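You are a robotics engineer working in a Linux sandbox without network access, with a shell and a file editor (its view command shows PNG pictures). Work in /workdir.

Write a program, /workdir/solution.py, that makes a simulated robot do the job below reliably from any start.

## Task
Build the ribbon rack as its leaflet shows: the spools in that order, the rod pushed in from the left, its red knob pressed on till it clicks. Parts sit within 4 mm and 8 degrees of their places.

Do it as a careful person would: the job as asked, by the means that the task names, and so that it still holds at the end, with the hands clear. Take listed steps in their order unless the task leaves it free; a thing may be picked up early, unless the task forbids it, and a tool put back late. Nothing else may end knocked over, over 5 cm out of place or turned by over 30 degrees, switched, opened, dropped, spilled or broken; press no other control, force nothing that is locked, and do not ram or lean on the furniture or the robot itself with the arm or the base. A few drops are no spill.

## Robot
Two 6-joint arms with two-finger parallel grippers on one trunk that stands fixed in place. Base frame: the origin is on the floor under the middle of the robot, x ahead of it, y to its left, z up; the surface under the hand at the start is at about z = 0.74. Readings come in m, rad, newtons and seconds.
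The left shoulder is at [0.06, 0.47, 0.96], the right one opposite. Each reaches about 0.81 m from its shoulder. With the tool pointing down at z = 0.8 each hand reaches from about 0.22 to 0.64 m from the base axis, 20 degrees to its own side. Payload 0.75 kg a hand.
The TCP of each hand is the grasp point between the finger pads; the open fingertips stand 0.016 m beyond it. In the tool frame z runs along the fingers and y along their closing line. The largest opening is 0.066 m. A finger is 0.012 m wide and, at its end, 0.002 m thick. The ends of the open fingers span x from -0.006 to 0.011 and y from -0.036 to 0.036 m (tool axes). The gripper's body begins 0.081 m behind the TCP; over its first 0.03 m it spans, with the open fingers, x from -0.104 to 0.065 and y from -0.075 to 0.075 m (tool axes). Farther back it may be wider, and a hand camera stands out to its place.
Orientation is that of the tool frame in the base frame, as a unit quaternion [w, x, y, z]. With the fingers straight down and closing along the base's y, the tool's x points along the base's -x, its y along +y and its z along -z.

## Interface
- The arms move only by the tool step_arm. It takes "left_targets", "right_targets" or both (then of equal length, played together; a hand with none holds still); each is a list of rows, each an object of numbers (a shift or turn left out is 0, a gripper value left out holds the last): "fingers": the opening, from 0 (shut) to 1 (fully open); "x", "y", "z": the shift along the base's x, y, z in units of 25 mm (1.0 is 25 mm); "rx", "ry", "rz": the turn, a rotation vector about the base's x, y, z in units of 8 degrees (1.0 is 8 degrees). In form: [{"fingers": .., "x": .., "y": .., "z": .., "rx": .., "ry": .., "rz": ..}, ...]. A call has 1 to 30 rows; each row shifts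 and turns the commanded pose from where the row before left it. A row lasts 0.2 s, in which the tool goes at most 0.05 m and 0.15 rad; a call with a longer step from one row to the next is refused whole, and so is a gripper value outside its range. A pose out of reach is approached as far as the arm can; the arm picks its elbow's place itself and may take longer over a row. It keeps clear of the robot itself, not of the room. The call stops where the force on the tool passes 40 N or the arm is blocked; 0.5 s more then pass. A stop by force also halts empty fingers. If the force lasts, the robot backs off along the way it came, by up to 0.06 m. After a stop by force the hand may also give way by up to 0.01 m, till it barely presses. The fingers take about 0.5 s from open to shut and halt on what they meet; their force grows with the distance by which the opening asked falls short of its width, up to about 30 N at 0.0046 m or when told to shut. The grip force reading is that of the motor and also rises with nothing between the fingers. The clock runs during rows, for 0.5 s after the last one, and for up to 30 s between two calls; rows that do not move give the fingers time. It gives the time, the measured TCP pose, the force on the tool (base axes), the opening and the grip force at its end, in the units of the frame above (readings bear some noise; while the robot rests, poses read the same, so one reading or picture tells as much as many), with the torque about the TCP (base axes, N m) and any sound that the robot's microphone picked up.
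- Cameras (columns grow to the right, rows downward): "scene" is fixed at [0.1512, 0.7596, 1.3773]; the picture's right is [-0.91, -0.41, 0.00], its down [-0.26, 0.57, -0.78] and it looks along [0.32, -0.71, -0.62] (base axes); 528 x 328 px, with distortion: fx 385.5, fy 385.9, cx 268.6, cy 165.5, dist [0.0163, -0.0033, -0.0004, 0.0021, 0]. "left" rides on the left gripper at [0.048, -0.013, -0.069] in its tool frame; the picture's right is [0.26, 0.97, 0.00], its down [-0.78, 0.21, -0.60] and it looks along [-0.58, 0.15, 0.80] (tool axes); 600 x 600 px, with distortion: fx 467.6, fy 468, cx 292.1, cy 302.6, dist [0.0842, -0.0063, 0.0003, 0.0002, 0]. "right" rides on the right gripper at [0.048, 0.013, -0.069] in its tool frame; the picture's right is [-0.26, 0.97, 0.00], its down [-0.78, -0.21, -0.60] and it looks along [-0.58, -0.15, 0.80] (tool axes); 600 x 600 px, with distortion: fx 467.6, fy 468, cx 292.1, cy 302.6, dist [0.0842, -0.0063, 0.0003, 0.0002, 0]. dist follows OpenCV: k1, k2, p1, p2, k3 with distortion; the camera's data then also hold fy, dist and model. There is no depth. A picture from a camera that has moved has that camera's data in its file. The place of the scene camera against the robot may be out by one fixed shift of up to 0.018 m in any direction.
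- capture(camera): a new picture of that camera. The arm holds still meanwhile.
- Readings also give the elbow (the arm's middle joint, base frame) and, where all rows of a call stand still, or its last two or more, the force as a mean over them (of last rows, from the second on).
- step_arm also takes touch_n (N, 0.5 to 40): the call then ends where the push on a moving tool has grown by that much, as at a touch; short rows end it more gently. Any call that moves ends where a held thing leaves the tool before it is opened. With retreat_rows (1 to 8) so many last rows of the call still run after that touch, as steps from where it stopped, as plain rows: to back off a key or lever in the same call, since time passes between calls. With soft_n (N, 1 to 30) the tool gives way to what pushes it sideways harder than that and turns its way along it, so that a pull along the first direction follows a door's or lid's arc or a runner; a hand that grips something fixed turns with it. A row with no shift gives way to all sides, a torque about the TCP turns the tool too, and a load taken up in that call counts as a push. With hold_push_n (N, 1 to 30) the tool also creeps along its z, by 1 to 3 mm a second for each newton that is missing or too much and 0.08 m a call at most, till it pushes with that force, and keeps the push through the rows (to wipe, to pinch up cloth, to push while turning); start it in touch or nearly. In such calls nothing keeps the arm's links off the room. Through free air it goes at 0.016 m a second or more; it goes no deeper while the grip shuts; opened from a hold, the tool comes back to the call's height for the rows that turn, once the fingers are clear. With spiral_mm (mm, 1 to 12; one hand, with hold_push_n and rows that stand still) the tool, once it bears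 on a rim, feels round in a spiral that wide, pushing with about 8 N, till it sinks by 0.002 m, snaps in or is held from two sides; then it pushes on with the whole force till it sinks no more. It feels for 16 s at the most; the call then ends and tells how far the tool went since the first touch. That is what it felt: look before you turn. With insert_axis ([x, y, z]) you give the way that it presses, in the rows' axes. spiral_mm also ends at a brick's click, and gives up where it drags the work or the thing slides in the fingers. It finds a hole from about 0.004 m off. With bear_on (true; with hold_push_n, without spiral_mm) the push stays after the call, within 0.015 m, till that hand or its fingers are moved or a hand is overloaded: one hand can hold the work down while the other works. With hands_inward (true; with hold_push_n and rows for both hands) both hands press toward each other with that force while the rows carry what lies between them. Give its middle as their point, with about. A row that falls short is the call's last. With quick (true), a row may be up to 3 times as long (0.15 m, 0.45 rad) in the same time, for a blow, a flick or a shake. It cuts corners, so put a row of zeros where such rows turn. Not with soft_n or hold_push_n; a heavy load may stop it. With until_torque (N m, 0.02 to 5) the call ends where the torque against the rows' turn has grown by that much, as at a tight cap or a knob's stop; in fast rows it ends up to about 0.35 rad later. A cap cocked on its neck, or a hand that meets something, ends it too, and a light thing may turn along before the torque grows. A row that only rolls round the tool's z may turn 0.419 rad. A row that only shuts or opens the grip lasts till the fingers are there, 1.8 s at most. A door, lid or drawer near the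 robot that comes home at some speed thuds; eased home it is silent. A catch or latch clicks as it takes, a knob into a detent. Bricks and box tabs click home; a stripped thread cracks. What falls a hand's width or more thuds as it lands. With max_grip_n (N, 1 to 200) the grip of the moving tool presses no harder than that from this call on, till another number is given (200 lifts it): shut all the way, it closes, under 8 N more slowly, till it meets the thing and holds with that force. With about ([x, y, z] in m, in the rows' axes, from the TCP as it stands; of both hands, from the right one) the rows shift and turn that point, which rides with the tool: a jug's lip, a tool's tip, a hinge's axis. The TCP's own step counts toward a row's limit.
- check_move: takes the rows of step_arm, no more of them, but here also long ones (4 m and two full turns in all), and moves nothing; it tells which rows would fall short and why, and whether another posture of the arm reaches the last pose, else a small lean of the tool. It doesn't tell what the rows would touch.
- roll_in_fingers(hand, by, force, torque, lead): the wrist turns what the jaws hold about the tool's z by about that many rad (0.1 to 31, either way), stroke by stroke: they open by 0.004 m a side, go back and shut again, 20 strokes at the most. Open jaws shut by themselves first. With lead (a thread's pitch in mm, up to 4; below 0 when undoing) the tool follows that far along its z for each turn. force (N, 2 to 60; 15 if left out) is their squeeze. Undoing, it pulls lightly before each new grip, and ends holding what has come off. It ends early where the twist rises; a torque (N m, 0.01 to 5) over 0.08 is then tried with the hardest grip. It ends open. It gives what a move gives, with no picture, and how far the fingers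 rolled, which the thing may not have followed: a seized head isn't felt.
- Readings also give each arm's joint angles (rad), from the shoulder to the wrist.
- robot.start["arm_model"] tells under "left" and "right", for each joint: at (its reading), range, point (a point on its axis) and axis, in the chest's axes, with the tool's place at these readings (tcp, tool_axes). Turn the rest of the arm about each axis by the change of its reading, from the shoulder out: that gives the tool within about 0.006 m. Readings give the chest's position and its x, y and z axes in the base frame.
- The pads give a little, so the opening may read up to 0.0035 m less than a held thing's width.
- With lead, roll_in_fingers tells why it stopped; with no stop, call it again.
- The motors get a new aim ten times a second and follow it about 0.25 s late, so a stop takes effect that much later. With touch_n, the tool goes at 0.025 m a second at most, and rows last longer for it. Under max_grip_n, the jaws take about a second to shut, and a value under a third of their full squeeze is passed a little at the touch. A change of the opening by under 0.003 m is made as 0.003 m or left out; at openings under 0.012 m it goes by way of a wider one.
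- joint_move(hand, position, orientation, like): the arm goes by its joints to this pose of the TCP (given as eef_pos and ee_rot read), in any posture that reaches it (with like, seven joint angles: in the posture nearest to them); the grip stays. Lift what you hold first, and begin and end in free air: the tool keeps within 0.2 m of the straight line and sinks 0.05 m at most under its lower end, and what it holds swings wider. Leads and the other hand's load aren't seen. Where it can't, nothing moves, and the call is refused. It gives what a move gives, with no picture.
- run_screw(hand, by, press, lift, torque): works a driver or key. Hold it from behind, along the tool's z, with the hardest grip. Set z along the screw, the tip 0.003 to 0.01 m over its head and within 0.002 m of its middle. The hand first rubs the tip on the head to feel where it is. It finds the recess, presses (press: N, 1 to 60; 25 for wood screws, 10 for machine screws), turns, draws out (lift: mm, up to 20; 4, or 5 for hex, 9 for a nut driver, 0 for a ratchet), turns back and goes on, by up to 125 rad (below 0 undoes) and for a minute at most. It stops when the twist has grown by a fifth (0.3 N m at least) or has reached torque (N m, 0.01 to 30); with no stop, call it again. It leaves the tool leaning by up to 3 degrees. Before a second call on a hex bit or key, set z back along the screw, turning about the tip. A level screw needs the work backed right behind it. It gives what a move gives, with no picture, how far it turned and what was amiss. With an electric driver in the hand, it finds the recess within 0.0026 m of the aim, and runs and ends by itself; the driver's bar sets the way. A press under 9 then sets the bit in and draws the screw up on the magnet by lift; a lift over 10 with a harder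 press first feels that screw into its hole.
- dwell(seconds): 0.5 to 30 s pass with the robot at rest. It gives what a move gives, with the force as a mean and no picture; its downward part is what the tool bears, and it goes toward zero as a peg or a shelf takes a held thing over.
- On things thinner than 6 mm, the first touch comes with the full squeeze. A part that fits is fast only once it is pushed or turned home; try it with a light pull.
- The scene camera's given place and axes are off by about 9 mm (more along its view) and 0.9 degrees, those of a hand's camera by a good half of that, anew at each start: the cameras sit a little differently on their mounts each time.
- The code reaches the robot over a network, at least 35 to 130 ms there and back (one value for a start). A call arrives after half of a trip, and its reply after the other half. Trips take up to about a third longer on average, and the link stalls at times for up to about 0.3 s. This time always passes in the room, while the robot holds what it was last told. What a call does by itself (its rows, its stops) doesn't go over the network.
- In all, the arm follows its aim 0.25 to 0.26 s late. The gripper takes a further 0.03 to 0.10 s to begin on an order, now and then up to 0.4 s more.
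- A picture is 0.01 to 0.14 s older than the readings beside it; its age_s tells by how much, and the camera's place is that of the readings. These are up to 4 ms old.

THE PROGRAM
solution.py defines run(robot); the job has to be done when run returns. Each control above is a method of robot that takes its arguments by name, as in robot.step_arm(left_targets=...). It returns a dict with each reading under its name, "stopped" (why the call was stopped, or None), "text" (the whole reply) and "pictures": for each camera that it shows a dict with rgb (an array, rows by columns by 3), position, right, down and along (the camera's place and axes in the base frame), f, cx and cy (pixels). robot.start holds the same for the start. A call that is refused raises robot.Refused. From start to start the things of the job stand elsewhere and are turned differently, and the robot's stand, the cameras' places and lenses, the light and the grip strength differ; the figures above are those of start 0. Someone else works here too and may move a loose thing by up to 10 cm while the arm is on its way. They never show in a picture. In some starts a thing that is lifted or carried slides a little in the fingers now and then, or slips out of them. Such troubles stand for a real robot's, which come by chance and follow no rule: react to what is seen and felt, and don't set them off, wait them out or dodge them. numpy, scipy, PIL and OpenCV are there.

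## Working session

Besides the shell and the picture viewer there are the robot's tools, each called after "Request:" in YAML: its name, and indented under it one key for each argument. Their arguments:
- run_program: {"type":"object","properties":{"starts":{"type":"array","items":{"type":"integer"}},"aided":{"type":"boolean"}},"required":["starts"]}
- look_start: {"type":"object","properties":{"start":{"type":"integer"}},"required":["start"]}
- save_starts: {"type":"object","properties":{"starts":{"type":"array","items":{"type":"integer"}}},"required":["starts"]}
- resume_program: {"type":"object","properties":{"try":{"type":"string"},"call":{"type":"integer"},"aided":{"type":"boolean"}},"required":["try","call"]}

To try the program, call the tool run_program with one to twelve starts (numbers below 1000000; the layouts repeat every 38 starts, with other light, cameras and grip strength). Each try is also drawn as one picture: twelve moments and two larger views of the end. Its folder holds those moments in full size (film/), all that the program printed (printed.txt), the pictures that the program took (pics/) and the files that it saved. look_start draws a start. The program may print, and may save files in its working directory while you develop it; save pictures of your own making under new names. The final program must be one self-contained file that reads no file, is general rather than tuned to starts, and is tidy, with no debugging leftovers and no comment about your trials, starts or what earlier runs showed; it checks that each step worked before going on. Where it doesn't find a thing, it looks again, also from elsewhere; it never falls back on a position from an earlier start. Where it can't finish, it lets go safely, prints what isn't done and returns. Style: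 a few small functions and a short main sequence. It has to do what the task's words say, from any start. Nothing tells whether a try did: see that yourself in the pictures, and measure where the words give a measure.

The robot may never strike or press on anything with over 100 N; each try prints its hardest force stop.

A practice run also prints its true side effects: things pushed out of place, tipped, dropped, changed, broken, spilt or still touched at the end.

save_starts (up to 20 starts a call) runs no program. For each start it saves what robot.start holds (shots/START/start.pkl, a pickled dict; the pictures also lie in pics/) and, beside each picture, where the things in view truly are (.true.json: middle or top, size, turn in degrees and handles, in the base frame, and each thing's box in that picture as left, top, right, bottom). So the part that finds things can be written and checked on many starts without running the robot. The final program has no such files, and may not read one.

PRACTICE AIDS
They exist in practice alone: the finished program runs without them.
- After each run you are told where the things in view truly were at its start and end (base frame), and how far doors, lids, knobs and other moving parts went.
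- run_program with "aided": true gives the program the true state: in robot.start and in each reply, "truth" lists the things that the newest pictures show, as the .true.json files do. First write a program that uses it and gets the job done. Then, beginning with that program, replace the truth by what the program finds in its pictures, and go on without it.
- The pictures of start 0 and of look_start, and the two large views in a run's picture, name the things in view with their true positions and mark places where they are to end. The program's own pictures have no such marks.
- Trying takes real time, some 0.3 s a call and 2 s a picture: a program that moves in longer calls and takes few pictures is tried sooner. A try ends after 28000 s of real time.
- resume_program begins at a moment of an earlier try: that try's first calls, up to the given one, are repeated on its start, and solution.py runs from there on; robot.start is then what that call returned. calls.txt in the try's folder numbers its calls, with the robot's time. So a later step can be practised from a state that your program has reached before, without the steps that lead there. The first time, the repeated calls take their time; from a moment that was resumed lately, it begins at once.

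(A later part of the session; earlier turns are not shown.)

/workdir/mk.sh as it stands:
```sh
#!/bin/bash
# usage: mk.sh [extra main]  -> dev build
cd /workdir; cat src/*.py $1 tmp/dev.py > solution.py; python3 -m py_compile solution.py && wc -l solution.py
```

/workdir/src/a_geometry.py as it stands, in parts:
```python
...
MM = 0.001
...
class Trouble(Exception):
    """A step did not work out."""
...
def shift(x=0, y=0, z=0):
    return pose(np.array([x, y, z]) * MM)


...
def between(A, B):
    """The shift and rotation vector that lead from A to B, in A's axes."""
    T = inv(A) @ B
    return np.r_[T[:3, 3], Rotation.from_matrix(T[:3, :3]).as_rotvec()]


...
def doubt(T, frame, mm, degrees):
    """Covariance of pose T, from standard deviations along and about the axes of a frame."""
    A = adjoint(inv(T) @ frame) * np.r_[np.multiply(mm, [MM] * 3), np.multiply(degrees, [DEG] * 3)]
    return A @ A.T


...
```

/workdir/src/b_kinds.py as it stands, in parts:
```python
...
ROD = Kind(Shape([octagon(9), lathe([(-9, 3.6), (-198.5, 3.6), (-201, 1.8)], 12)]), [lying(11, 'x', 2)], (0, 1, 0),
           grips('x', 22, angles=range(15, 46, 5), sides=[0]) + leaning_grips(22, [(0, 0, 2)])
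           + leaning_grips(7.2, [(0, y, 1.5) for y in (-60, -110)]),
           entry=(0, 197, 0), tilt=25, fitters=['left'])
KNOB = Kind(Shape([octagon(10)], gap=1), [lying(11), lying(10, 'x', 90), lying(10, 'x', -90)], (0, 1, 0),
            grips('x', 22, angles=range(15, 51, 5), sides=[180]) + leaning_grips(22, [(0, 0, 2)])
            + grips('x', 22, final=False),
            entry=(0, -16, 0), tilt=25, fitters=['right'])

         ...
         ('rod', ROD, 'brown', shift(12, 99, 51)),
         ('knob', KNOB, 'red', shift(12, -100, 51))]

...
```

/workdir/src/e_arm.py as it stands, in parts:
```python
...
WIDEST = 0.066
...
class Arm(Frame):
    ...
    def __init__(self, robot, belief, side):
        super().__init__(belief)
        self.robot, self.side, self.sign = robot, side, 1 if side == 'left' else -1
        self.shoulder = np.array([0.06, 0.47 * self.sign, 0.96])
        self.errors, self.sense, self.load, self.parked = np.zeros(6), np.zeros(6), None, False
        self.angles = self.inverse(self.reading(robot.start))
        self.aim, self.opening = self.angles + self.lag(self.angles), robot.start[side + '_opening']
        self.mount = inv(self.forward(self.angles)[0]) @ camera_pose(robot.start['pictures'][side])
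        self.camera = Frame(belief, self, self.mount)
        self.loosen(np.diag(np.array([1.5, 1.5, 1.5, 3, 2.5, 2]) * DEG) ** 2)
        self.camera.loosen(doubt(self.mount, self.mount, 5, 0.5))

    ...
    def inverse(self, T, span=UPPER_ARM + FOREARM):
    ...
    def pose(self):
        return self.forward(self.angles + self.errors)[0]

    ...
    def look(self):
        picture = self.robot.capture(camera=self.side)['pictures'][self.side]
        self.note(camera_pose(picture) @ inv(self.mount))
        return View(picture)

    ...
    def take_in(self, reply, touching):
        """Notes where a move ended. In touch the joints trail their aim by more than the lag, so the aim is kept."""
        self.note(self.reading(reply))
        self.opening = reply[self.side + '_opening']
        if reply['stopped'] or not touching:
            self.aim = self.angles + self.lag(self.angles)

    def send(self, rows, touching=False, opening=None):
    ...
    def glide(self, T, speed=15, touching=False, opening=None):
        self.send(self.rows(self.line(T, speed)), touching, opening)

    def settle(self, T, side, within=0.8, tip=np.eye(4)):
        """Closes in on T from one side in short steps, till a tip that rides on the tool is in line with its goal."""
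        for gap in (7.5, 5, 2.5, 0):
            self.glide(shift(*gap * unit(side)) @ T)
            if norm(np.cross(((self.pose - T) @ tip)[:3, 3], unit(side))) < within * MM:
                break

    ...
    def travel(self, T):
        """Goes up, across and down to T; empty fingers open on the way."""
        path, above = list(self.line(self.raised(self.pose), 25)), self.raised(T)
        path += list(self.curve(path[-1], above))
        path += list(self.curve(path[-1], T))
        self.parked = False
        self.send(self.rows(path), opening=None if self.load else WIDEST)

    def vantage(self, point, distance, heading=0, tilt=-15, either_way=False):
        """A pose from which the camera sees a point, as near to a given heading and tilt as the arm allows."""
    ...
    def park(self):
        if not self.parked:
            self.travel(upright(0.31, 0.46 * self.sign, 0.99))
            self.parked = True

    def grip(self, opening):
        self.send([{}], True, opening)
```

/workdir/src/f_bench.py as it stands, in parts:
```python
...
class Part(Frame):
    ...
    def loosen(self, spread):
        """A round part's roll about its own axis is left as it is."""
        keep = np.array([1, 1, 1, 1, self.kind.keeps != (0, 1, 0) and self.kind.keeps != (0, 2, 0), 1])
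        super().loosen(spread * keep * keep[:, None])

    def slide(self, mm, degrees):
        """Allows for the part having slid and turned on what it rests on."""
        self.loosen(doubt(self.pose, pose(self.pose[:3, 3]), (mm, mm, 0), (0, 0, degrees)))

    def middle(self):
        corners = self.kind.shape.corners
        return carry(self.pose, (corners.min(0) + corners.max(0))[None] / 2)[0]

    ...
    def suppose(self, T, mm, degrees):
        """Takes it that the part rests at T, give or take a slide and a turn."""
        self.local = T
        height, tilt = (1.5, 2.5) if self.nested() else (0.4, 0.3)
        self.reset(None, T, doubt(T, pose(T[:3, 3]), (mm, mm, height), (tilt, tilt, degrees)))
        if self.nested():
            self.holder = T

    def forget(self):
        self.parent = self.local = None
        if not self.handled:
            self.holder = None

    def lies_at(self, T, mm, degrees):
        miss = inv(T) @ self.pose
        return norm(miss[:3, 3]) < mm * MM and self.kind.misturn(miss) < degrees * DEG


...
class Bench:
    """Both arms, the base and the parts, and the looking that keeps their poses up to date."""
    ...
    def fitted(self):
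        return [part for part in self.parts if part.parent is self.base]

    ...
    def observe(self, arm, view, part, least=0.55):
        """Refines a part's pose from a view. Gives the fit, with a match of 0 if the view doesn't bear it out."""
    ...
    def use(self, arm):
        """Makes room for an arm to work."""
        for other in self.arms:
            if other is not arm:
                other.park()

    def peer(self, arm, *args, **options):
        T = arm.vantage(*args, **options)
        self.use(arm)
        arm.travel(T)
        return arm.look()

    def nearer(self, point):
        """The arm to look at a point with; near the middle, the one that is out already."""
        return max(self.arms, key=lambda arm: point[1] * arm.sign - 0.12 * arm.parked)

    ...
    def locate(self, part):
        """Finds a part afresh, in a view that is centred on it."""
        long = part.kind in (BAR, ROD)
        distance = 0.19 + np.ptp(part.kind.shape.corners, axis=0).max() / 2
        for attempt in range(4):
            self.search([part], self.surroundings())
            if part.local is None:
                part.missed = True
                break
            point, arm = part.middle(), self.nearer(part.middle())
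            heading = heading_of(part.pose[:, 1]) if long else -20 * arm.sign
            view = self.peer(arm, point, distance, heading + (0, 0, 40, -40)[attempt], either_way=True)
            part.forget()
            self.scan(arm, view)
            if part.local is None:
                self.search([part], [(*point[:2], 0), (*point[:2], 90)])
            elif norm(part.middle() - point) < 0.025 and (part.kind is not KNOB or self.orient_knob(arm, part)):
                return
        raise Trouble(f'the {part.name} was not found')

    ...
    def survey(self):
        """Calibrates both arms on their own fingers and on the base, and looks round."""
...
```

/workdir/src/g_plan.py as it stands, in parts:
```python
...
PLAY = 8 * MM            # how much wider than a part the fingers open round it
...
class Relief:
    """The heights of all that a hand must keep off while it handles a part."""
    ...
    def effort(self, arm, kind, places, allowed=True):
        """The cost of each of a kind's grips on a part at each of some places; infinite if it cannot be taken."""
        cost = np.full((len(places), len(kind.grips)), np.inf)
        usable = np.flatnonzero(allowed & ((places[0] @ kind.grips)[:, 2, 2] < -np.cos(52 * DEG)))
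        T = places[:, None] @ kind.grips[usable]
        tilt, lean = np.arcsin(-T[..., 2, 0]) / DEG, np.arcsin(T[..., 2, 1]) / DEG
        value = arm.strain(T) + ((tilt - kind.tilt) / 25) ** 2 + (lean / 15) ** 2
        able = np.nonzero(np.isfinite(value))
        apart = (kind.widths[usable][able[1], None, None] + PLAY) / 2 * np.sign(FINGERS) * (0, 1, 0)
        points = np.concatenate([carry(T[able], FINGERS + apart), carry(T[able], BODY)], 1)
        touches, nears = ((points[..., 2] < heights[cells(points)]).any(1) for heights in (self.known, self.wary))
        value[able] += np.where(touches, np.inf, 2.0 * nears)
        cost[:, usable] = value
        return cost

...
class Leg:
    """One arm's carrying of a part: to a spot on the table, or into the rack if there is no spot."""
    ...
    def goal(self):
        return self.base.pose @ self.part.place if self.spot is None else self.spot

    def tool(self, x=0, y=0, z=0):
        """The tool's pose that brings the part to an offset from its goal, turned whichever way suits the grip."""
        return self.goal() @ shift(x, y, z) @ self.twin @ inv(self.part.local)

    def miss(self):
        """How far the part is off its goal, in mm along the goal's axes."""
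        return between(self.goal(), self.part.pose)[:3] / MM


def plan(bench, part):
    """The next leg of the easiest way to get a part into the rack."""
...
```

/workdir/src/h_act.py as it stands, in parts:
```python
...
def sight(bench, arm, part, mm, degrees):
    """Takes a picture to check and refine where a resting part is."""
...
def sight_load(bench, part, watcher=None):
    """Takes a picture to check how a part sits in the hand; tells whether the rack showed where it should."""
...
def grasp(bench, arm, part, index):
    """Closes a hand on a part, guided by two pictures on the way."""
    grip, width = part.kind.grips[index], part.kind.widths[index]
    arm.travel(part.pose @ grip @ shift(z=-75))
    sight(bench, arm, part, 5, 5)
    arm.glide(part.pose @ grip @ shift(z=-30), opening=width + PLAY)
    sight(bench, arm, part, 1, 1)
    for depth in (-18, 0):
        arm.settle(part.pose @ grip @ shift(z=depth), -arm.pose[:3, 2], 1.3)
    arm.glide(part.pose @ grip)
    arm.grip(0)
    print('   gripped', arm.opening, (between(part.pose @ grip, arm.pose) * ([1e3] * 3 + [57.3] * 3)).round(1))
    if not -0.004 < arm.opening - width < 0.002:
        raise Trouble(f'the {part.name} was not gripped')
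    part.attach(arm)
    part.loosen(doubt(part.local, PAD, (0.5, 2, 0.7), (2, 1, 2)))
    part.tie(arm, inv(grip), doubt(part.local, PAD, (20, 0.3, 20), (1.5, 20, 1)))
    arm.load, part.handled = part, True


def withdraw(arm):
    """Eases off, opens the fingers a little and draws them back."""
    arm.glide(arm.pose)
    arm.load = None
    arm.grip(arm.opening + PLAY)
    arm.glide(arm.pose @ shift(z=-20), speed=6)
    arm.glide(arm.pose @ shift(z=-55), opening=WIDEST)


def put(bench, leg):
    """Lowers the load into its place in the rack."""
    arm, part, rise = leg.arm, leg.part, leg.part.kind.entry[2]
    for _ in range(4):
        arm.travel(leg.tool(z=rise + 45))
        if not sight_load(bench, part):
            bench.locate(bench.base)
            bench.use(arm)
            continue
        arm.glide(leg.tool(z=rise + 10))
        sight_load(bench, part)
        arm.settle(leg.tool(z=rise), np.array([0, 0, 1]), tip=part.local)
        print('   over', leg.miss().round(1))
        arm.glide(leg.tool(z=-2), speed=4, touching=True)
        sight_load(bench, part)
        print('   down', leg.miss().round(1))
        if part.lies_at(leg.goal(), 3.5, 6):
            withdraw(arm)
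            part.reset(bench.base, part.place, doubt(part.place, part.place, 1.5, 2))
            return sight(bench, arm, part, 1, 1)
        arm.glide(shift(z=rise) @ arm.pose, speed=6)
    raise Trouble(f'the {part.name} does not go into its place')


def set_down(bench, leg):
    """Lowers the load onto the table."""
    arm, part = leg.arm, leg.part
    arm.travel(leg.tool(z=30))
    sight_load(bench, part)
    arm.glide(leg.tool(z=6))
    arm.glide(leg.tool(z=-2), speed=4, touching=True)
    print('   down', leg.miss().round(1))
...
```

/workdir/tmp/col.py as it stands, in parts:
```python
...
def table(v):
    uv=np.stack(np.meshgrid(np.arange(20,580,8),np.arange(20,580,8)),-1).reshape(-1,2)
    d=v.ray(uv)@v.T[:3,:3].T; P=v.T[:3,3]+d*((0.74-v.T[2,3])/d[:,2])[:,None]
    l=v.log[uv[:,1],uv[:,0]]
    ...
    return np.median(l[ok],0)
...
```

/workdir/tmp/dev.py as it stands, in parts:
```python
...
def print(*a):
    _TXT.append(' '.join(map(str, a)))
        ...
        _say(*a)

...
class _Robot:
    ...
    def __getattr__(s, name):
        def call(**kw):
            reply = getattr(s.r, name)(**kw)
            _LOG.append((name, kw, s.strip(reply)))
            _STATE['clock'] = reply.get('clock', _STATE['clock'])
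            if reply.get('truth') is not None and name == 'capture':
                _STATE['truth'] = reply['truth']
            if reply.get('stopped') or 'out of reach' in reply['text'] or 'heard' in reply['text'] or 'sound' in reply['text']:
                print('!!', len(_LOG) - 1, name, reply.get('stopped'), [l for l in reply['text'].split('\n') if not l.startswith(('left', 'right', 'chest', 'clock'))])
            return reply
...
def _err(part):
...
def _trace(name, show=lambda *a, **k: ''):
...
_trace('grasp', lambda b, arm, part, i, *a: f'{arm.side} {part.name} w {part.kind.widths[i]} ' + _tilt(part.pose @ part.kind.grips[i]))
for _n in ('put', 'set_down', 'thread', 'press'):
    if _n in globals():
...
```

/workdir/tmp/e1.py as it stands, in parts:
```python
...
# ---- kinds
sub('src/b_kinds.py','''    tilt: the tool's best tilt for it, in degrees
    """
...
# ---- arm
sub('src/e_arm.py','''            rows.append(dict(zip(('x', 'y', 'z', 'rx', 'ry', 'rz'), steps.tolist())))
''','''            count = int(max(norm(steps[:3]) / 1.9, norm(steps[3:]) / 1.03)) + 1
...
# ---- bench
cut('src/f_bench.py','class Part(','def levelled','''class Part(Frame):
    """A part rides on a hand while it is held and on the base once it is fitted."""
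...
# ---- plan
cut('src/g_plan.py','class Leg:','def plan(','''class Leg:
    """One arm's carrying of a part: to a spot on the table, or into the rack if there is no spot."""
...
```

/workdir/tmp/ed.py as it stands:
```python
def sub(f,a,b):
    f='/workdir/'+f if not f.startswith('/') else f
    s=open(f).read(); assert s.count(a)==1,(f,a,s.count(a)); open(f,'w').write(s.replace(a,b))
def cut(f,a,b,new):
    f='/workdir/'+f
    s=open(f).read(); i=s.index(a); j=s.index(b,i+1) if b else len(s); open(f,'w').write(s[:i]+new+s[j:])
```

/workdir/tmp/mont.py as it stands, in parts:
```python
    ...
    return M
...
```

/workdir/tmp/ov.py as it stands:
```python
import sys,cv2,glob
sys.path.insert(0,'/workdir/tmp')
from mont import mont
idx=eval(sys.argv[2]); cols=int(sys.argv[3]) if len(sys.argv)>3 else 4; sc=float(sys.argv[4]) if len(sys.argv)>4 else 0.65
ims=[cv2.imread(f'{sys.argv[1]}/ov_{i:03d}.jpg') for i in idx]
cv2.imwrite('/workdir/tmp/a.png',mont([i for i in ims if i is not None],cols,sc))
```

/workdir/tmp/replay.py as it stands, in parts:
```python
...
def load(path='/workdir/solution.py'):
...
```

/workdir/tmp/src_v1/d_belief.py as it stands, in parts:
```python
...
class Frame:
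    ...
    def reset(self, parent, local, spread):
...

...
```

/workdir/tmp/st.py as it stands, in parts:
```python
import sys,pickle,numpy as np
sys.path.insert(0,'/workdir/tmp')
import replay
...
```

```bash
cd /workdir; cat > tmp/e2.py <<'EOF'
import sys; sys.path.insert(0,'/workdir/tmp')
from ed import *
sub('src/b_kinds.py',"shift(12, -100, 51))]","shift(12, -102, 51))]")
sub('src/b_kinds.py',"entry=(0, -16, 0)","entry=(0, -14, 0)")
cut('src/h_act.py','def withdraw(','',r'''def withdraw(arm):
    """Eases off, opens the fingers a little and draws them back."""
    arm.glide(arm.pose)
    arm.load = None
    arm.grip(arm.opening + PLAY)
    arm.glide(arm.pose @ shift(z=-20), speed=6)
    arm.glide(arm.pose @ shift(z=-55), opening=WIDEST)


def leave(bench, part):
    """Lets go of a part that is in its place in the rack."""
    arm = part.parent
    part.reset(bench.base, part.place, doubt(part.place, part.place, 1, 1.5))
    withdraw(arm)


def set_down(bench, leg):
    """Lowers the load onto the table."""
    arm, part = leg.arm, leg.part
    arm.travel(leg.tool(z=30))
    sight_load(bench, part)
    arm.glide(leg.tool(z=6))
    arm.glide(leg.tool(z=-2), speed=4, touching=True)
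    print('   down', leg.miss().round(1))
    part.suppose(leg.spot, 3, 3)
    withdraw(arm)
    sight(bench, arm, part, 1, 1)


def fetch(bench, part):
    """Takes a part with the hand that is to fit it, by way of the table if that hand cannot reach it."""
    bench.locate(part)
    for _ in range(3):
        leg = plan(bench, part)
        print('   leg', part.name, leg.arm.side, round(leg.cost, 1), leg.spot is not None)
        bench.use(leg.arm)
        grasp(bench, leg.arm, part, leg.take)
        leg.arm.glide(shift(z=30) @ leg.arm.pose, speed=8)
        if leg.spot is None:
            return leg
        set_down(bench, leg)
    raise Trouble(f'the {part.name} could not be passed to the hand that fits it')


def approach(bench, leg, *offset):
    """Carries the load to an offset from its place. If the rack has been moved, it is looked for."""
    for _ in range(3):
        bench.use(leg.arm)
        leg.arm.travel(leg.tool(*offset))
        if sight_load(bench, leg.part):
            return
        bench.locate(bench.base)
    raise Trouble('the rack is not where it was expected')


# ---------------------------------------------------------------- fitting

def put(bench, leg):
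    """Lowers a plate, the bar or a spool into its place."""
    arm, part, rise = leg.arm, leg.part, leg.part.kind.entry[2]
    for _ in range(4):
        approach(bench, leg, 0, 0, rise + 45)
        arm.glide(leg.tool(z=rise + 10))
        sight_load(bench, part)
        arm.settle(leg.tool(z=rise), leg.goal()[:3, 2], tip=part.local)
        print('   over', leg.miss().round(1))
        arm.glide(leg.tool(z=-2), speed=4, touching=True)
        sight_load(bench, part)
        print('   down', leg.miss().round(1))
        if part.lies_at(leg.goal(), 3.5, 6):
            return leave(bench, part)
        print('not seated', part.name, leg.miss().round(1))
        arm.glide(shift(z=rise) @ arm.pose, speed=6)
    raise Trouble(f'the {part.name} does not go into its place')


def watch(bench, leg, y):
    """Turns the right hand's camera on the rod's way, y mm left of its head's place."""
    bench.right.travel(bench.right.vantage((leg.goal() @ shift(y=y))[:3, 3], 0.33, 45, tilt=15))


def advance(bench, leg, out):
    """Pushes the rod on through one hole, till its head is so many mm out. A tip that catches shoves the rack."""
    for rise in (0, -1.5, 1.5):
        leg.arm.glide(leg.tool(y=out, z=rise), speed=5)
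        bench.base.slide(4, 1)
        sight_load(bench, leg.part, bench.right)
        print('   out', out, leg.miss().round(1), _err(bench.base))
        if leg.miss()[1] < out + 6:
            return
        print('rod caught', out, leg.miss().round(1))
        leg.arm.glide(leg.tool(y=out + 20), speed=5)
    raise Trouble('the rod catches on its way')


def thread(bench, leg):
    """Pushes the rod in from the left, hole by hole, while the other hand's camera watches."""
    arm, rod, entry = leg.arm, leg.part, ROD.entry[1]
    approach(bench, leg, 0, entry + 25, 6)
    watch(bench, leg, 20)
    for gap in (17, 10):
        sight_load(bench, rod, bench.right)
        bench.observe(arm, arm.look(), rod, least=0.3)
        arm.glide(leg.tool(y=entry + gap))
    sight_load(bench, rod, bench.right)
    arm.settle(leg.tool(y=entry), leg.goal()[:3, 1], 1.2, rod.local @ shift(y=-201))
    print('   entry', (between(leg.goal(), rod.pose @ shift(y=-201)) * ([1e3] * 3 + [57.3] * 3)).round(1))
    try:
        for out in (180, 154):
            advance(bench, leg, out)
        watch(bench, leg, -80)
        for out in (118, 82, 46, 10, -1):
            advance(bench, leg, out)
    except Trouble:
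        arm.glide(leg.tool(y=entry + 10), speed=6)
        raise
    leave(bench, rod)


def together(bench, aims):
    """Gives both arms' joints new aims at once; returns what was heard."""
    rows = [arm.rows([aim]) for arm, aim in zip(bench.arms, aims)]
    left, right = (some + [{}] * (max(map(len, rows)) - len(some)) for some in rows)
    reply = bench.robot.step_arm(left_targets=left, right_targets=right)
    for arm in bench.arms:
        arm.take_in(reply, touching=True)
    if reply['stopped']:
        raise Trouble(f'the arms stopped: {reply["stopped"]}')
    return str(reply.get('heard'))


def inward(bench, mm):
    """The joint angles that would bring each hand so much nearer to the other, along the rod."""
    way = bench.base.pose[:3, 1] * mm
    return np.array([arm.inverse(shift(*-arm.sign * way) @ arm.pose) - arm.errors for arm in bench.arms])


def squeeze(bench):
    """Presses the hands together, harder step by step, till the knob clicks; then tries it with a light pull."""
    left, right = bench.arms
    aims, goals = inward(bench, 0), inward(bench, 7)
    for _ in range(16):
        aims += 0.5 * (goals - [left.angles, right.angles])
        heard = together(bench, aims)
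        print('   squeeze', ((aims - [left.angles, right.angles]) * 1e3).round(0).tolist(), ((left.pose - right.pose)[:3, 3] * 1e3).round(1), heard)
        if 'snap' in heard or 'click' in heard:
            break
    together(bench, inward(bench, 0))
    gap = norm((left.pose - right.pose)[:3, 3])
    together(bench, inward(bench, -5))
    gap -= norm((left.pose - right.pose)[:3, 3])
    together(bench, inward(bench, 0))
    print('pull', round(gap * 1e3, 1), heard)
    return -gap < 3.5 * MM and heard != 'None'


def press(bench, leg):
    """Presses the knob onto the rod's tip while the left hand holds the rod's head."""
    arm, knob, rod, entry = leg.arm, leg.part, bench.parts[-2], KNOB.entry[1]
    approach(bench, leg, 0, entry - 30, 8)
    grasp(bench, bench.left, rod, Relief(bench, rod).effort(bench.left, ROD, rod.pose[None], ROD.final).argmin())
    try:
        for _ in range(3):
            arm.glide(leg.tool(y=entry - 10), speed=6)
            sight_load(bench, knob)
            arm.settle(leg.tool(y=entry), -leg.goal()[:3, 1], tip=knob.local)
            print('   entry', leg.miss().round(1))
            arm.glide(leg.tool(y=-3), speed=3, touching=True)
            print('   on', leg.miss().round(1))
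            if squeeze(bench):
                return leave(bench, knob)
        raise Trouble('the knob does not click')
    except Trouble:
        arm.glide(leg.tool(y=entry - 10), speed=6)
        raise
    finally:
        leave(bench, rod)
''')
open('/workdir/src/i_main.py','w').write(r'''

# ---------------------------------------------------------------- the job

def verify(bench, parts):
    """Looks at the rack, from more sides if need be, till each of the parts has been seen in its place."""
    for arm, aside, heading in [(None, 0, 0), (bench.left, 0.05, -60), (bench.right, -0.05, 60), (None, 0, -30)]:
        point = bench.base.middle() + (0, aside, 0)
        arm = arm or bench.nearer(point)
        view = bench.peer(arm, point, 0.27, heading)
        bench.base.slide(2, 1)
        if not bench.observe(arm, view, bench.base).match:
            bench.locate(bench.base)
            continue
        for part in parts:
            part.loosen(doubt(part.local, part.local, 1, 1.5))
        parts = [part for part in parts if not (bench.observe(arm, view, part).match
                                                and part.lies_at(bench.base.pose @ part.place, 4, 8))]
        if not parts:
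            return
    for part in parts:
        part.forget()
    raise Trouble('not seen in place: ' + ', '.join(part.name for part in parts))


def recover(bench):
    """After a failed step, lays down what a hand still holds and draws the fingers back."""
    for arm in bench.arms:
        with suppress(Trouble):
            arm.send([{}])
            if arm.load and arm.opening > arm.load.kind.widths[arm.hold] - 4 * MM:
                bench.use(arm)
                set_down(bench, plan_rest(bench, arm))
        if arm.load:
            arm.load.forget()
        if arm.opening < WIDEST - 5 * MM:
            with suppress(Trouble):
                withdraw(arm)


def build(bench):
    """Takes the leaflet's steps that are still open, in their order."""
    if bench.base.local is None:
        bench.survey()
    for part in bench.parts:
        if part not in bench.fitted():
            {ROD: thread, KNOB: press}.get(part.kind, put)(bench, fetch(bench, part))
            verify(bench, bench.fitted())


def run(robot):
    bench = Bench(robot)
    for _ in range(8):
        try:
            build(bench)
            break
        except (Trouble, robot.Refused) as trouble:
            print('Trouble:', trouble)
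            recover(bench)
    for arm in bench.arms:
        with suppress(Trouble):
            arm.park()
    missing = [part.name for part in bench.parts if part not in bench.fitted()]
    print('Not fitted: ' + ', '.join(missing) if missing else 'The rack is built.')
''')
sub('src/h_act.py',"    arm.load, part.handled = part, True","    arm.load, arm.hold, part.handled = part, index, True")
sub('src/e_arm.py',"self.errors, self.sense, self.load, self.parked = np.zeros(6), np.zeros(6), None, False","self.errors, self.sense, self.load, self.hold, self.parked = np.zeros(6), np.zeros(6), None, None, False")
sub('src/g_plan.py',"+ (lean / 15) ** 2\n","+ (lean / 15) ** 2 + 1.5 * (kind.widths[usable] > 0.04)\n")
open('/workdir/src/g_plan.py','a').write('''

def plan_rest(bench, arm):
    """The leg that lays an arm's load on the table again."""
    part, relief = arm.load, Relief(bench, arm.load)
    spots = relief.spots(part.kind)
    costs = relief.effort(arm, part.kind, spots, part.kind.unlike[arm.hold] == 0) if len(spots) else np.array(np.inf)
    if costs.min() == np.inf:
        raise Trouble(f'there is no room to lay the {part.name} down')
    spot, leave = np.unravel_index(costs.argmin(), costs.shape)
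    return Leg(costs.min(), bench, part, arm, arm.hold, leave, spots[spot])
''')
sub('src/f_bench.py','''            if part.local is None:
                part.missed = True
                break
''','''            if part.local is None:
                part.missed = True
                break
''')
EOF
python3 tmp/e2.py; ./mk.sh; cat tmp/replay.py | head -60; cat tmp/st.py | head -40
```

```text
1587 solution.py
"""replay.py RUN [solution]: runs the program on the recorded replies, in /workdir/tmp/rp"""
import sys,pickle,cv2,os,glob,importlib.util,numpy as np
class Refused(Exception): pass
class End(BaseException): pass
def dec(r):
    r=dict(r); r['pictures']={c:{**p,'rgb':cv2.imdecode(p['rgb'],1)} for c,p in r.get('pictures',{}).items()}; return r
class R:
    Refused=Refused
    def __init__(s,L): s.L=L; s.i=0; s.start=dec(L[0][2])
    def __getattr__(s,name):
        def call(**kw):
            if name=='capture':
                j=s.i+1
                while j<len(s.L) and s.L[j][0]!='capture': j+=1
                if j>=len(s.L): raise End()
                if s.L[j][1]!=kw: print('CAMERA MISMATCH at',j); raise End()
                s.i=j; return dec(s.L[j][2])
            if s.i+1>=len(s.L): raise End()
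            if s.L[s.i+1][0]=='capture':
                j=s.i
                while s.L[j][0]=='capture': j-=1
                return dec(s.L[j][2])
            s.i+=1; return dec(s.L[s.i][2])
        return call
def load(path='/workdir/solution.py'):
    spec=importlib.util.spec_from_file_location('sol',path); m=importlib.util.module_from_spec(spec); spec.loader.exec_module(m); return m
if __name__=='__main__':
    L=pickle.load(open(sys.argv[1]+'/log.pkl','rb'))
    m=load(*map(os.path.abspath,sys.argv[2:3]))
    os.makedirs('/workdir/tmp/rp',exist_ok=True); os.chdir('/workdir/tmp/rp')
    for f in glob.glob('ov_*'): os.remove(f)
    try: m.run(R(L))
    except End: print('end of log')
import sys,pickle,numpy as np
sys.path.insert(0,'/workdir/tmp')
import replay
from scipy.spatial.transform import Rotation
m=replay.load()
L=pickle.load(open(sys.argv[1]+'/log.pkl','rb'))
np.set_printoptions(precision=1,suppress=True,linewidth=200)
class R: start=replay.dec(L[0][2])
b=m.Bench(R)
arms={a.side:a for a in b.arms}
cmd={s:a.reading(R.start) for s,a in arms.items()}
q={s:a.inverse(cmd[s]) for s,a in arms.items()}
u={s:q[s].copy() for s in q}
lo,hi=int(sys.argv[2]),int(sys.argv[3])
for i,(n,kw,r) in enumerate(L):
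    if n!='step_arm': continue
    for s,a in arms.items():
        rows=kw.get(s+'_targets')
        if not rows: continue
        for w in rows:
            cmd[s][:3,3]+=0.025*np.array([w.get(k,0) for k in 'xyz'])
            cmd[s][:3,:3]=Rotation.from_rotvec(np.radians(8)*np.array([w.get('r'+k,0) for k in 'xyz'])).as_matrix()@cmd[s][:3,:3]
        un=a.inverse(cmd[s]); qn=a.inverse(a.reading(r))
        if lo<=i<=hi: print(i,s[0],'%2d'%len(rows),'du',(un-u[s])*1e3,'dq',(qn-q[s])*1e3,'u-q',(un-qn)*1e3,'F',np.array(r[s+'_force']))
        u[s],q[s]=un,qn
```

```bash
cd /workdir; python3 - <<'EOF'
import sys; sys.path.insert(0,'/workdir/tmp')
from ed import *
sub('src/h_act.py','''    arm.glide(arm.pose)
    arm.load = None
''','''    arm.load = None
    arm.glide(arm.pose)
''')
sub('tmp/dev.py',"if reply.get('stopped') or 'out of reach' in reply['text'] or 'heard' in reply['text'] or 'sound' in reply['text']:","if reply.get('stopped') or 'out of reach' in reply['text'] or reply.get('heard'):")
sub('tmp/dev.py',"for _n in ('put', 'set_down'","_trace('verify')\n_trace('recover')\nfor _n in ('put', 'set_down'")
EOF
./mk.sh; nproc; free -g | head -2
```

```text
1589 solution.py
2
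               total        used        free      shared  buff/cache   available
Mem:               3           0           3           0           0           3
```

Request:
run_program:
  starts: [0,1,2,5,8,13]
  aided: true

```text
start 0: the program ran to its end; ended at 475 s after 190 calls; force stops 0; side effects: none; picture: runs/021_start0/film.png
truly, at the start (base frame, m): end plate middle [0.315, -0.157, 0.779], turned -60.0 degrees; end plate middle [0.339, -0.198, 0.779], turned -60.0 degrees; measuring bar middle [0.37, 0.05, 0.749], turned 111.0 degrees; ribbon spool middle [0.448, -0.168, 0.771], turned 177.0 degrees; ribbon spool middle [0.452, -0.096, 0.771], turned 177.0 degrees; ribbon spool middle [0.446, -0.204, 0.771], turned 177.0 degrees; ribbon spool middle [0.45, -0.132, 0.771], turned 177.0 degrees; ribbon rod middle [0.302, 0.311, 0.748], turned 82.0 degrees; rod knob middle [0.452, 0.24, 0.751], turned 175.0 degrees; slotted holder middle [0.343, -0.168, 0.75], turned -60.0 degrees; card reel holder middle [0.449, -0.15, 0.751], turned -93.0 degrees; ribbon rack base middle [0.493, 0.095, 0.762], turned -90.0 degrees
truly, at the end (base frame, m): end plate middle [0.315, -0.157, 0.779], turned -60.0 degrees; end plate middle [0.339, -0.198, 0.779], turned -60.0 degrees; measuring bar middle [0.37, 0.05, 0.749], turned 111.0 degrees; ribbon spool middle [0.448, -0.168, 0.771], turned 177.0 degrees; ribbon spool middle [0.452, -0.096, 0.771], turned 177.0 degrees; ribbon spool middle [0.446, -0.204, 0.771], turned 177.0 degrees; ribbon spool middle [0.45, -0.132, 0.771], turned 177.0 degrees; ribbon rod middle [0.302, 0.311, 0.748], turned 82.0 degrees; rod knob middle [0.452, 0.24, 0.751], turned 175.0 degrees;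 spool pin middle [0.385, 0.49, 0.781], turned 0.0 degrees; spool pin middle [0.385, 0.53, 0.781], turned 0.0 degrees; spool pin middle [0.385, 0.57, 0.781], turned 0.0 degrees; pin holder middle [0.385, 0.53, 0.751], turned -90.0 degrees; cone holder middle [0.495, 0.485, 0.76], turned 0.0 degrees; square post middle [0.299, 0.625, 0.746], turned 89.0 degrees; cone holder middle [0.49, 0.565, 0.76], turned 0.0 degrees
Trouble: the left end plate was not found
Trouble: the left end plate is not where it was expected
Trouble: the left end plate was not found
Trouble: the left end plate is not where it was expected
Trouble: the left end plate is not where it was expected
Trouble: the left end plate was not found
Trouble: the left end plate is not where it was expected
Trouble: the left end plate is not where it was expected
Not fitted: left end plate, right end plate, measuring bar, pink spool, yellow spool, teal spool, purple spool, rod, knob
calls 191 clock 475.4 real 736 cpu 121

start 1: the program ran to its end; ended at 674 s after 353 calls; force stops 0; side effects: none; picture: runs/021_start1/film.png
truly, at the start (base frame, m): end plate middle [0.345, -0.294, 0.779], turned -78.0 degrees; end plate middle [0.355, -0.341, 0.779], turned -78.0 degrees; measuring bar middle [0.341, -0.069, 0.749], turned 61.0 degrees; ribbon spool middle [0.485, -0.316, 0.771], turned -180.0 degrees; ribbon spool middle [0.485, -0.244, 0.771], turned -180.0 degrees; ribbon spool middle [0.486, -0.352, 0.771], turned -180.0 degrees; ribbon spool middle [0.485, -0.28, 0.771], turned -180.0 degrees; ribbon rod middle [0.303, 0.163, 0.748], turned 103.0 degrees; rod knob middle [0.496, 0.127, 0.751], turned 135.0 degrees; slotted holder middle [0.368, -0.314, 0.75], turned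 -78.0 degrees; card reel holder middle [0.485, -0.298, 0.751], turned -90.0 degrees; ribbon rack base middle [0.493, -0.055, 0.762], turned -90.0 degrees; ribbon rack leaflet middle [0.695, -0.159, 0.873], turned -91.0 degrees; spool pin middle [0.385, 0.34, 0.781], turned 0.0 degrees; spool pin middle [0.385, 0.38, 0.781], turned 0.0 degrees
truly, at the end (base frame, m): end plate middle [0.486, -0.14, 0.779], turned -90.0 degrees; end plate middle [0.487, 0.03, 0.779], turned -90.0 degrees; measuring bar middle [0.453, -0.056, 0.776], turned 90.0 degrees; ribbon spool middle [0.505, -0.001, 0.791], turned 0.0 degrees; ribbon spool middle [0.505, -0.037, 0.791], turned 4.0 degrees; ribbon spool middle [0.505, -0.072, 0.791], turned 0.0 degrees; ribbon spool middle [0.505, -0.108, 0.791], turned 0.0 degrees; ribbon rod middle [0.303, 0.163, 0.748], turned 103.0 degrees; rod knob middle [0.496, 0.127, 0.751], turned 135.0 degrees; spool pin middle [0.385, 0.42, 0.781], turned 0.0 degrees; spool pin middle [0.385, 0.38, 0.781], turned 0.0 degrees; square post middle [0.299, 0.475, 0.746], turned 89.0 degrees; spool pin middle [0.385, 0.34, 0.781], turned 0.0 degrees; pin holder middle [0.385, 0.38, 0.751], turned -90.0 degrees; slotted holder middle [0.366, -0.315, 0.75], turned -78.0 degrees; cone holder middle [0.49, 0.415, 0.76], turned 0.0 degrees
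Trouble: the measuring bar is not where it was expected
Trouble: the measuring bar is not where it was expected
Trouble: the rod is not where it was expected
Trouble: the rod is not where it was expected
Trouble: the rod is not where it was expected
Trouble: the rod is not where it was expected
Trouble: the rod is not where it was expected
Trouble: the rod is not where it was expected
Not fitted: rod, knob
calls 354 clock 674.2 real 1198 cpu 112

start 2: the program ran to its end; ended at 846 s after 475 calls; force stops 0; side effects: none; picture: runs/021_start2/film.png
truly, at the start (base frame, m): end plate middle [0.289, -0.129, 0.779], turned -77.0 degrees; end plate middle [0.299, -0.175, 0.779], turned -77.0 degrees; measuring bar middle [0.285, 0.011, 0.749], turned 122.0 degrees; ribbon spool middle [0.488, -0.135, 0.771], turned 179.0 degrees; ribbon spool middle [0.488, -0.063, 0.771], turned 179.0 degrees; ribbon spool middle [0.487, -0.171, 0.771], turned 179.0 degrees; ribbon spool middle [0.488, -0.099, 0.771], turned 179.0 degrees; ribbon rod middle [0.285, 0.347, 0.748], turned 96.0 degrees; rod knob middle [0.3, 0.196, 0.751], turned -169.0 degrees; slotted holder middle [0.312, -0.148, 0.75], turned -77.0 degrees; ribbon rack base middle [0.443, 0.095, 0.762], turned -90.0 degrees; card reel holder middle [0.488, -0.117, 0.751], turned -91.0 degrees; ribbon rack leaflet middle [0.671, 0.235, 0.873], turned -104.0 degrees; spool pin middle [0.335, 0.49, 0.781], turned 0.0 degrees; cone holder middle [0.445, 0.485, 0.76], turned 0.0 degrees; spool pin middle [0.335, 0.53, 0.781], turned 0.0 degrees
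truly, at the end (base frame, m): end plate middle [0.443, 0.171, 0.779], turned -90.0 degrees; end plate middle [0.443, 0.002, 0.779], turned -90.0 degrees; measuring bar middle [0.409, 0.086, 0.776], turned 90.0 degrees; ribbon spool middle [0.461, 0.14, 0.791], turned 0.0 degrees; ribbon spool middle [0.462, 0.104, 0.791], turned -180.0 degrees; ribbon spool middle [0.461, 0.069, 0.791], turned -180.0 degrees; ribbon spool middle [0.461, 0.033, 0.791], turned 0.0 degrees; ribbon rod middle [0.461, 0.09, 0.791], turned -180.0 degrees; rod knob middle [0.461, -0.015, 0.791], turned 180.0 degrees; spool pin middle [0.335, 0.49, 0.781], turned 0.0 degrees; spool pin middle [0.335, 0.53, 0.781], turned 0.0 degrees; pin holder middle [0.335, 0.53, 0.751], turned -90.0 degrees; cone holder middle [0.445, 0.485, 0.76], turned 0.0 degrees; cone holder middle [0.52, 0.535, 0.76], turned 0.0 degrees; slotted holder middle [0.312, -0.149, 0.75], turned -78.0 degrees; ribbon rack leaflet middle [0.671, 0.235, 0.873], turned -104.0 degrees
not seated yellow spool [ 4.1 -3.2 18.8]
pull -0.9 None
!! 458 step_arm None ['heard: snap']
pull -0.4 snap
The rack is built.
calls 476 clock 845.5 real 1550 cpu 105

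start 5: the program ran to its end; ended at 840 s after 467 calls; force stops 0; side effects: none; picture: runs/021_start5/film.png
truly, at the start (base frame, m): end plate middle [0.256, -0.166, 0.779], turned -91.0 degrees; end plate middle [0.255, -0.214, 0.779], turned -91.0 degrees; measuring bar middle [0.286, 0.012, 0.749], turned 49.0 degrees; ribbon spool middle [0.464, -0.188, 0.771], turned -155.0 degrees; ribbon spool middle [0.434, -0.122, 0.771], turned -155.0 degrees; ribbon spool middle [0.479, -0.22, 0.771], turned -155.0 degrees; ribbon spool middle [0.449, -0.155, 0.771], turned -155.0 degrees; ribbon rod middle [0.264, 0.262, 0.748], turned 101.0 degrees; rod knob middle [0.298, 0.126, 0.751], turned 169.0 degrees; card reel holder middle [0.456, -0.171, 0.751], turned -65.0 degrees; slotted holder middle [0.274, -0.19, 0.75], turned -91.0 degrees; ribbon rack base middle [0.443, 0.045, 0.762], turned -90.0 degrees; ribbon rack leaflet middle [0.655, 0.101, 0.873], turned -90.0 degrees; spool pin middle [0.335, 0.44, 0.781], turned 0.0 degrees; cone holder middle [0.445, 0.435, 0.76], turned 0.0 degrees; spool pin middle [0.335, 0.48, 0.781], turned 0.0 degrees
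truly, at the end (base frame, m): end plate middle [0.438, -0.038, 0.779], turned -89.0 degrees; end plate middle [0.436, 0.132, 0.779], turned -90.0 degrees; measuring bar middle [0.403, 0.047, 0.776], turned 91.0 degrees; ribbon spool middle [0.454, 0.1, 0.791], turned 1.0 degrees; ribbon spool middle [0.454, 0.064, 0.791], turned 1.0 degrees; ribbon spool middle [0.455, 0.029, 0.791], turned 1.0 degrees; ribbon spool middle [0.455, -0.007, 0.791], turned 4.0 degrees; ribbon rod middle [0.32, 0.017, 0.748], turned 76.0 degrees; rod knob middle [0.298, 0.126, 0.751], turned 169.0 degrees; spool pin middle [0.335, 0.44, 0.781], turned 0.0 degrees; spool pin middle [0.335, 0.48, 0.781], turned 0.0 degrees; spool pin middle [0.335, 0.52, 0.781], turned 0.0 degrees; pin holder middle [0.335, 0.48, 0.751], turned -90.0 degrees; cone holder middle [0.445, 0.435, 0.76], turned 0.0 degrees; cone holder middle [0.44, 0.515, 0.76], turned 0.0 degrees; slotted holder middle [0.272, -0.193, 0.75], turned -91.0 degrees
not seated left end plate [ 2.7 -3.  13.3]
not seated left end plate [ 2.5 -3.1 12.4]
not seated left end plate [ 1.8 -4.9 12.5]
not seated left end plate [ 1.8 -1.9  3.9]
Trouble: the left end plate does not go into its place
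Trouble: the measuring bar is not where it was expected
not seated pink spool [ 2.2 -0.9  4.6]
not seated pink spool [1.1 0.3 3.6]
not seated pink spool [ 1.1 -0.7  4. ]
Trouble: the rod is not where it was expected
Trouble: the rod is not where it was expected
Trouble: the rod is not where it was expected
Trouble: the rod is not where it was expected
Trouble: the rod is not where it was expected
Trouble: the rod is not where it was expected
Not fitted: rod, knob
calls 468 clock 840.1 real 1538 cpu 139

start 8: the program ran to its end; ended at 678 s after 352 calls; force stops 0; side effects: none; picture: runs/021_start8/film.png
truly, at the start (base frame, m): end plate middle [0.296, -0.297, 0.779], turned -83.0 degrees; end plate middle [0.302, -0.345, 0.779], turned -83.0 degrees; measuring bar middle [0.267, -0.145, 0.749], turned -68.0 degrees; ribbon spool middle [0.457, -0.272, 0.771], turned -172.0 degrees; ribbon spool middle [0.447, -0.2, 0.771], turned -172.0 degrees; ribbon spool middle [0.463, -0.307, 0.771], turned -172.0 degrees; ribbon spool middle [0.452, -0.236, 0.771], turned -172.0 degrees; ribbon rod middle [0.222, 0.138, 0.748], turned 102.0 degrees; rod knob middle [0.412, 0.145, 0.751], turned 125.0 degrees; ribbon rack base middle [0.393, -0.055, 0.762], turned -90.0 degrees; slotted holder middle [0.317, -0.319, 0.75], turned -83.0 degrees; card reel holder middle [0.455, -0.254, 0.751], turned -82.0 degrees; spool pin middle [0.285, 0.34, 0.781], turned 0.0 degrees; cone holder middle [0.395, 0.335, 0.76], turned 0.0 degrees; ribbon rack leaflet middle [0.679, -0.031, 0.873], turned -86.0 degrees; spool pin middle [0.285, 0.38, 0.781], turned 0.0 degrees
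truly, at the end (base frame, m): end plate middle [0.386, -0.139, 0.779], turned -91.0 degrees; end plate middle [0.387, 0.031, 0.779], turned -91.0 degrees; measuring bar middle [0.354, -0.054, 0.781], turned -91.0 degrees; ribbon spool middle [0.405, 0.0, 0.791], turned 0.0 degrees; ribbon spool middle [0.405, -0.036, 0.791], turned 180.0 degrees; ribbon spool middle [0.404, -0.073, 0.791], turned -1.0 degrees; ribbon spool middle [0.452, -0.237, 0.771], turned 8.0 degrees; ribbon rod middle [0.222, 0.138, 0.748], turned 102.0 degrees; rod knob middle [0.412, 0.145, 0.751], turned 125.0 degrees; spool pin middle [0.285, 0.42, 0.781], turned 0.0 degrees; cone holder middle [0.39, 0.415, 0.76], turned 0.0 degrees; pin holder middle [0.285, 0.38, 0.751], turned -90.0 degrees; cone holder middle [0.395, 0.335, 0.76], turned 0.0 degrees; slotted holder middle [0.315, -0.321, 0.75], turned -83.0 degrees; guide bar middle [0.283, 0.61, 0.746], turned -90.0 degrees; cone holder middle [0.47, 0.385, 0.76], turned 0.0 degrees
Trouble: the measuring bar is not where it was expected
Trouble: the measuring bar is not where it was expected
Trouble: the measuring bar is not where it was expected
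Trouble: the measuring bar is not where it was expected
Trouble: the measuring bar is not where it was expected
Trouble: the measuring bar is not where it was expected
Trouble: the measuring bar is not where it was expected
not seated yellow spool [ 3.9  6.  18.9]
Trouble: the base was not found
Not fitted: purple spool, rod, knob
calls 353 clock 677.9 real 1135 cpu 113

start 13: the program ran to its end; ended at 1684 s after 651 calls; force stops 0; side effects: none; picture: runs/021_start13/film.png
truly, at the start (base frame, m): end plate middle [0.255, -0.267, 0.779], turned -99.0 degrees; end plate middle [0.247, -0.314, 0.779], turned -99.0 degrees; measuring bar middle [0.369, -0.381, 0.749], turned 178.0 degrees; ribbon spool middle [0.519, -0.293, 0.771], turned 164.0 degrees; ribbon spool middle [0.539, -0.224, 0.771], turned 164.0 degrees; ribbon spool middle [0.509, -0.328, 0.771], turned 164.0 degrees; ribbon spool middle [0.529, -0.259, 0.771], turned 164.0 degrees; ribbon rod middle [0.265, 0.035, 0.748], turned 112.0 degrees; rod knob middle [0.361, 0.085, 0.751], turned 128.0 degrees; ribbon rack base middle [0.443, -0.055, 0.762], turned -90.0 degrees; slotted holder middle [0.269, -0.293, 0.75], turned -99.0 degrees; card reel holder middle [0.524, -0.276, 0.751], turned -106.0 degrees; spool pin middle [0.335, 0.34, 0.781], turned 0.0 degrees; cone holder middle [0.445, 0.335, 0.76], turned 0.0 degrees; pin holder middle [0.335, 0.38, 0.751], turned -90.0 degrees
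truly, at the end (base frame, m): end plate middle [0.435, -0.14, 0.779], turned -90.0 degrees; end plate middle [0.437, 0.029, 0.779], turned -90.0 degrees; measuring bar middle [0.402, -0.055, 0.776], turned -90.0 degrees; ribbon spool middle [0.455, -0.002, 0.791], turned 0.0 degrees; ribbon spool middle [0.455, -0.038, 0.791], turned 0.0 degrees; ribbon spool middle [0.455, -0.073, 0.791], turned 0.0 degrees; ribbon spool middle [0.528, -0.262, 0.771], turned -16.0 degrees; ribbon rod middle [0.265, 0.035, 0.748], turned 112.0 degrees; rod knob middle [0.361, 0.085, 0.751], turned 128.0 degrees; spool pin middle [0.335, 0.34, 0.781], turned 0.0 degrees; pin holder middle [0.335, 0.38, 0.751], turned -90.0 degrees; cone holder middle [0.44, 0.415, 0.76], turned 0.0 degrees; cone holder middle [0.445, 0.335, 0.76], turned 0.0 degrees; slotted holder middle [0.267, -0.297, 0.75], turned -100.0 degrees; cone holder middle [0.52, 0.385, 0.76], turned 0.0 degrees; thread stand base middle [0.47, 0.61, 0.762], turned -90.0 degrees
not seated right end plate [ 3.4  3.5 13. ]
not seated right end plate [ 5.   0.5 10.4]
Trouble: the base was not found
Trouble: the base was not found
Trouble: the base was not found
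Trouble: the base was not found
Trouble: the base was not found
Trouble: the base was not found
Trouble: the base was not found
Trouble: the base was not found
Not fitted: purple spool, rod, knob
calls 652 clock 1683.8 real 2629 cpu 267
```

```bash
cd /workdir; grep -E 'end plate|==|Trouble' runs/021_start0/log.txt | cut -c1-190 | head -36
```

```text
   == locate #0 t=0 base
   ov5 #9 l left end plate   ok m 0.89 d 0.37 sh 0.54 step [-0.1 -0.   0.1  0.1  0.9 -0. ] at [200.3 129.5 779.4] yaw 134.7 ERR [-114.7  286.5    0.4] (yaw -60.0 tilt 0)
   ov7 #14 r right end plate  ok m 0.99 d 0.92 sh 0.70 step [-0.   0.  -0.5 -0.4  0.2  0. ] at [ 310.  -155.8  778.8] yaw 119.6 ERR [-5.   1.2 -0.2] (yaw -60.0 tilt 0)
   ov8 #16 r left end plate   NO m 0.00 d 0.01 sh 0.62 step [ 0.   0.   0.1  0.   0.  -0. ] at [200.6 129.3 779.4] yaw 134.7 ERR [-114.4  286.3    0.4] (yaw -60.0 tilt 0)
   ov8 #16 r right end plate  ok m 1.00 d 0.94 sh 0.56 step [-0.2 -0.5 -0.2  0.1  0.1  0. ] at [ 310.5 -156.   778.4] yaw 119.7 ERR [-4.5  1.  -0.6] (yaw -60.0 tilt 0)
   == locate #16 t=60 left end plate
   ov9 #18 r right end plate  ok m 1.00 d 0.94 sh 0.20 step [-0.2 -0.3 -0.   0.  -0.1 -0. ] at [ 311.3 -155.9  778.7] yaw 119.8 ERR [-3.7  1.1 -0.3] (yaw -60.0 tilt 0)
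   ov9 #18 r left end plate   ok m 0.65 d 0.66 sh 0.62 step [ 0.1  0.  -0.1 -1.4 -0.5  0. ] at [232.4 341.4 778.8] yaw -179.1 ERR [-82.6 498.4  -0.2] (yaw -60.0 tilt 0)
   ov11 #23 l left end plate   NO m 0.40 d 0.37 sh 0.77 step [44.4 -3.  -0.2  2.7 -0.1 -4.7] at [283.5 582.4 779. ] yaw -0.3 ERR [-31.5 739.4   0. ] (yaw -60.0 tilt 0)
   ov12 #25 l left end plate   ok m 0.80 d 0.74 sh 0.75 step [ 4.2  0.1  0.1 -0.   0.1  0.5] at [291.6 559.4 779.1] yaw 178.6 ERR [-23.4 716.4   0.1] (yaw -60.0 tilt 0)
   ov15 #31 l left end plate   ok m 0.79 d 0.74 sh 0.77 step [ 0.   0.  -0.2  7.3  0.4 -0. ] at [298.2 580.3 779.2] yaw 178.6 ERR [-16.8 737.3   0.2] (yaw -60.0 tilt 0)
   ov18 #37 l left end plate   ok m 0.70 d 0.66 sh 0.77 step [-0.   0.  -0.5  7.8  0.5 -0. ] at [298.9 582.  779.2] yaw 178.5 ERR [-16.1 739.    0.2] (yaw -60.0 tilt 0)
   ov21 #43 l left end plate   ok m 0.77 d 0.72 sh 0.77 step [-0.  -0.  -0.3  8.   0.5 -0. ] at [299.1 582.5 779.3] yaw 178.5 ERR [-15.9 739.5   0.3] (yaw -60.0 tilt 0)
Trouble: the left end plate was not found
   == recover #43 t=137 
   == locate #45 t=139 left end plate
   ov24 #51 l left end plate   ok m 0.70 d 0.67 sh 0.77 step [-0.   0.  -1.1  8.   0.4 -0. ] at [300.5 582.8 779.2] yaw 178.5 ERR [-14.5 739.8   0.2] (yaw -60.0 tilt 0)
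   ov27 #57 l left end plate   ok m 0.66 d 0.63 sh 0.77 step [-0.  -0.  -0.8  8.   0.3 -0. ] at [299.9 583.  779.2] yaw 178.4 ERR [-15.1 740.    0.2] (yaw -60.0 tilt 0)
   ov28 #59 l left end plate   ok m 0.80 d 0.71 sh 0.74 step [-0.1 -0.1  0.2  8.1  1.8 -0.1] at [287.7 586.9 779.5] yaw -1.6 ERR [-27.3 743.9   0.5] (yaw -60.0 tilt 0)
   leg left end plate left 0.7 False
   == grasp #59 t=176 left left end plate w 0.01 tcp [282. 567. 816.] yaw -93 tilt 8 lean 8
   ov29 #61 l left end plate   NO m 0.27 d 0.32 sh 0.34 step [-5.1 -2.8 -0.   0.2 -0.1 -0.2] at [287.2 587.3 779.5] yaw -1.5 ERR [-27.8 744.3   0.5] (yaw -60.0 tilt 0)
Trouble: the left end plate is not where it was expected
   == recover #61 t=183 
   == locate #63 t=185 left end plate
   ov31 #67 l left end plate   ok m 0.86 d 0.78 sh 0.80 step [ 0.1  0.4  0.7 10.   1.7  0.9] at [284.3 589.  779.7] yaw -1.8 ERR [-30.7 746.    0.7] (yaw -60.0 tilt 0)
   ov33 #71 l left end plate   ok m 0.83 d 0.74 sh 0.80 step [ 0.   0.   1.1  9.9  1.3 -0. ] at [281.8 588.4 779.7] yaw -2.4 ERR [-33.2 745.4   0.7] (yaw -60.0 tilt 0)
   ov35 #75 l left end plate   ok m 0.72 d 0.65 sh 0.80 step [-0.  -0.   1.1  9.2  1.9 -0.1] at [279.2 587.8 779.8] yaw -2.8 ERR [-35.8 744.8   0.8] (yaw -60.0 tilt 0)
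   ov38 #81 l left end plate   ok m 0.78 d 0.73 sh 0.77 step [ 0.   0.  -1.   6.1  0.4 -0. ] at [294.6 583.  779.2] yaw 178.7 ERR [-20.4 740.    0.2] (yaw -60.0 tilt 0)
Trouble: the left end plate was not found
   == recover #81 t=226 
   == locate #83 t=229 left end plate
   ov41 #89 l left end plate   ok m 0.70 d 0.67 sh 0.77 step [-0.  -0.  -0.8  7.3  0.2 -0. ] at [299.  582.5 779.1] yaw 178.5 ERR [-16.  739.5   0.1] (yaw -60.0 tilt 0)
   ov44 #95 l left end plate   ok m 0.76 d 0.72 sh 0.77 step [-0.   0.  -0.8  8.   0.4  0. ] at [299.6 582.8 779.2] yaw 178.3 ERR [-15.4 739.8   0.2] (yaw -60.0 tilt 0)
   ov45 #97 l left end plate   ok m 0.80 d 0.75 sh 0.96 step [-0.   0.   0.5 -8.3 -0.9 -0. ] at [287.6 586.7 778.8] yaw 179.4 ERR [-27.4 743.7  -0.2] (yaw -60.0 tilt 0)
   leg left end plate left 0.8 False
```

```bash
cd /workdir; python3 tmp/ov.py runs/021_start0 "[0,1,5,7,8,9,12,28]" 4 0.6
```

```text
(no output)
```

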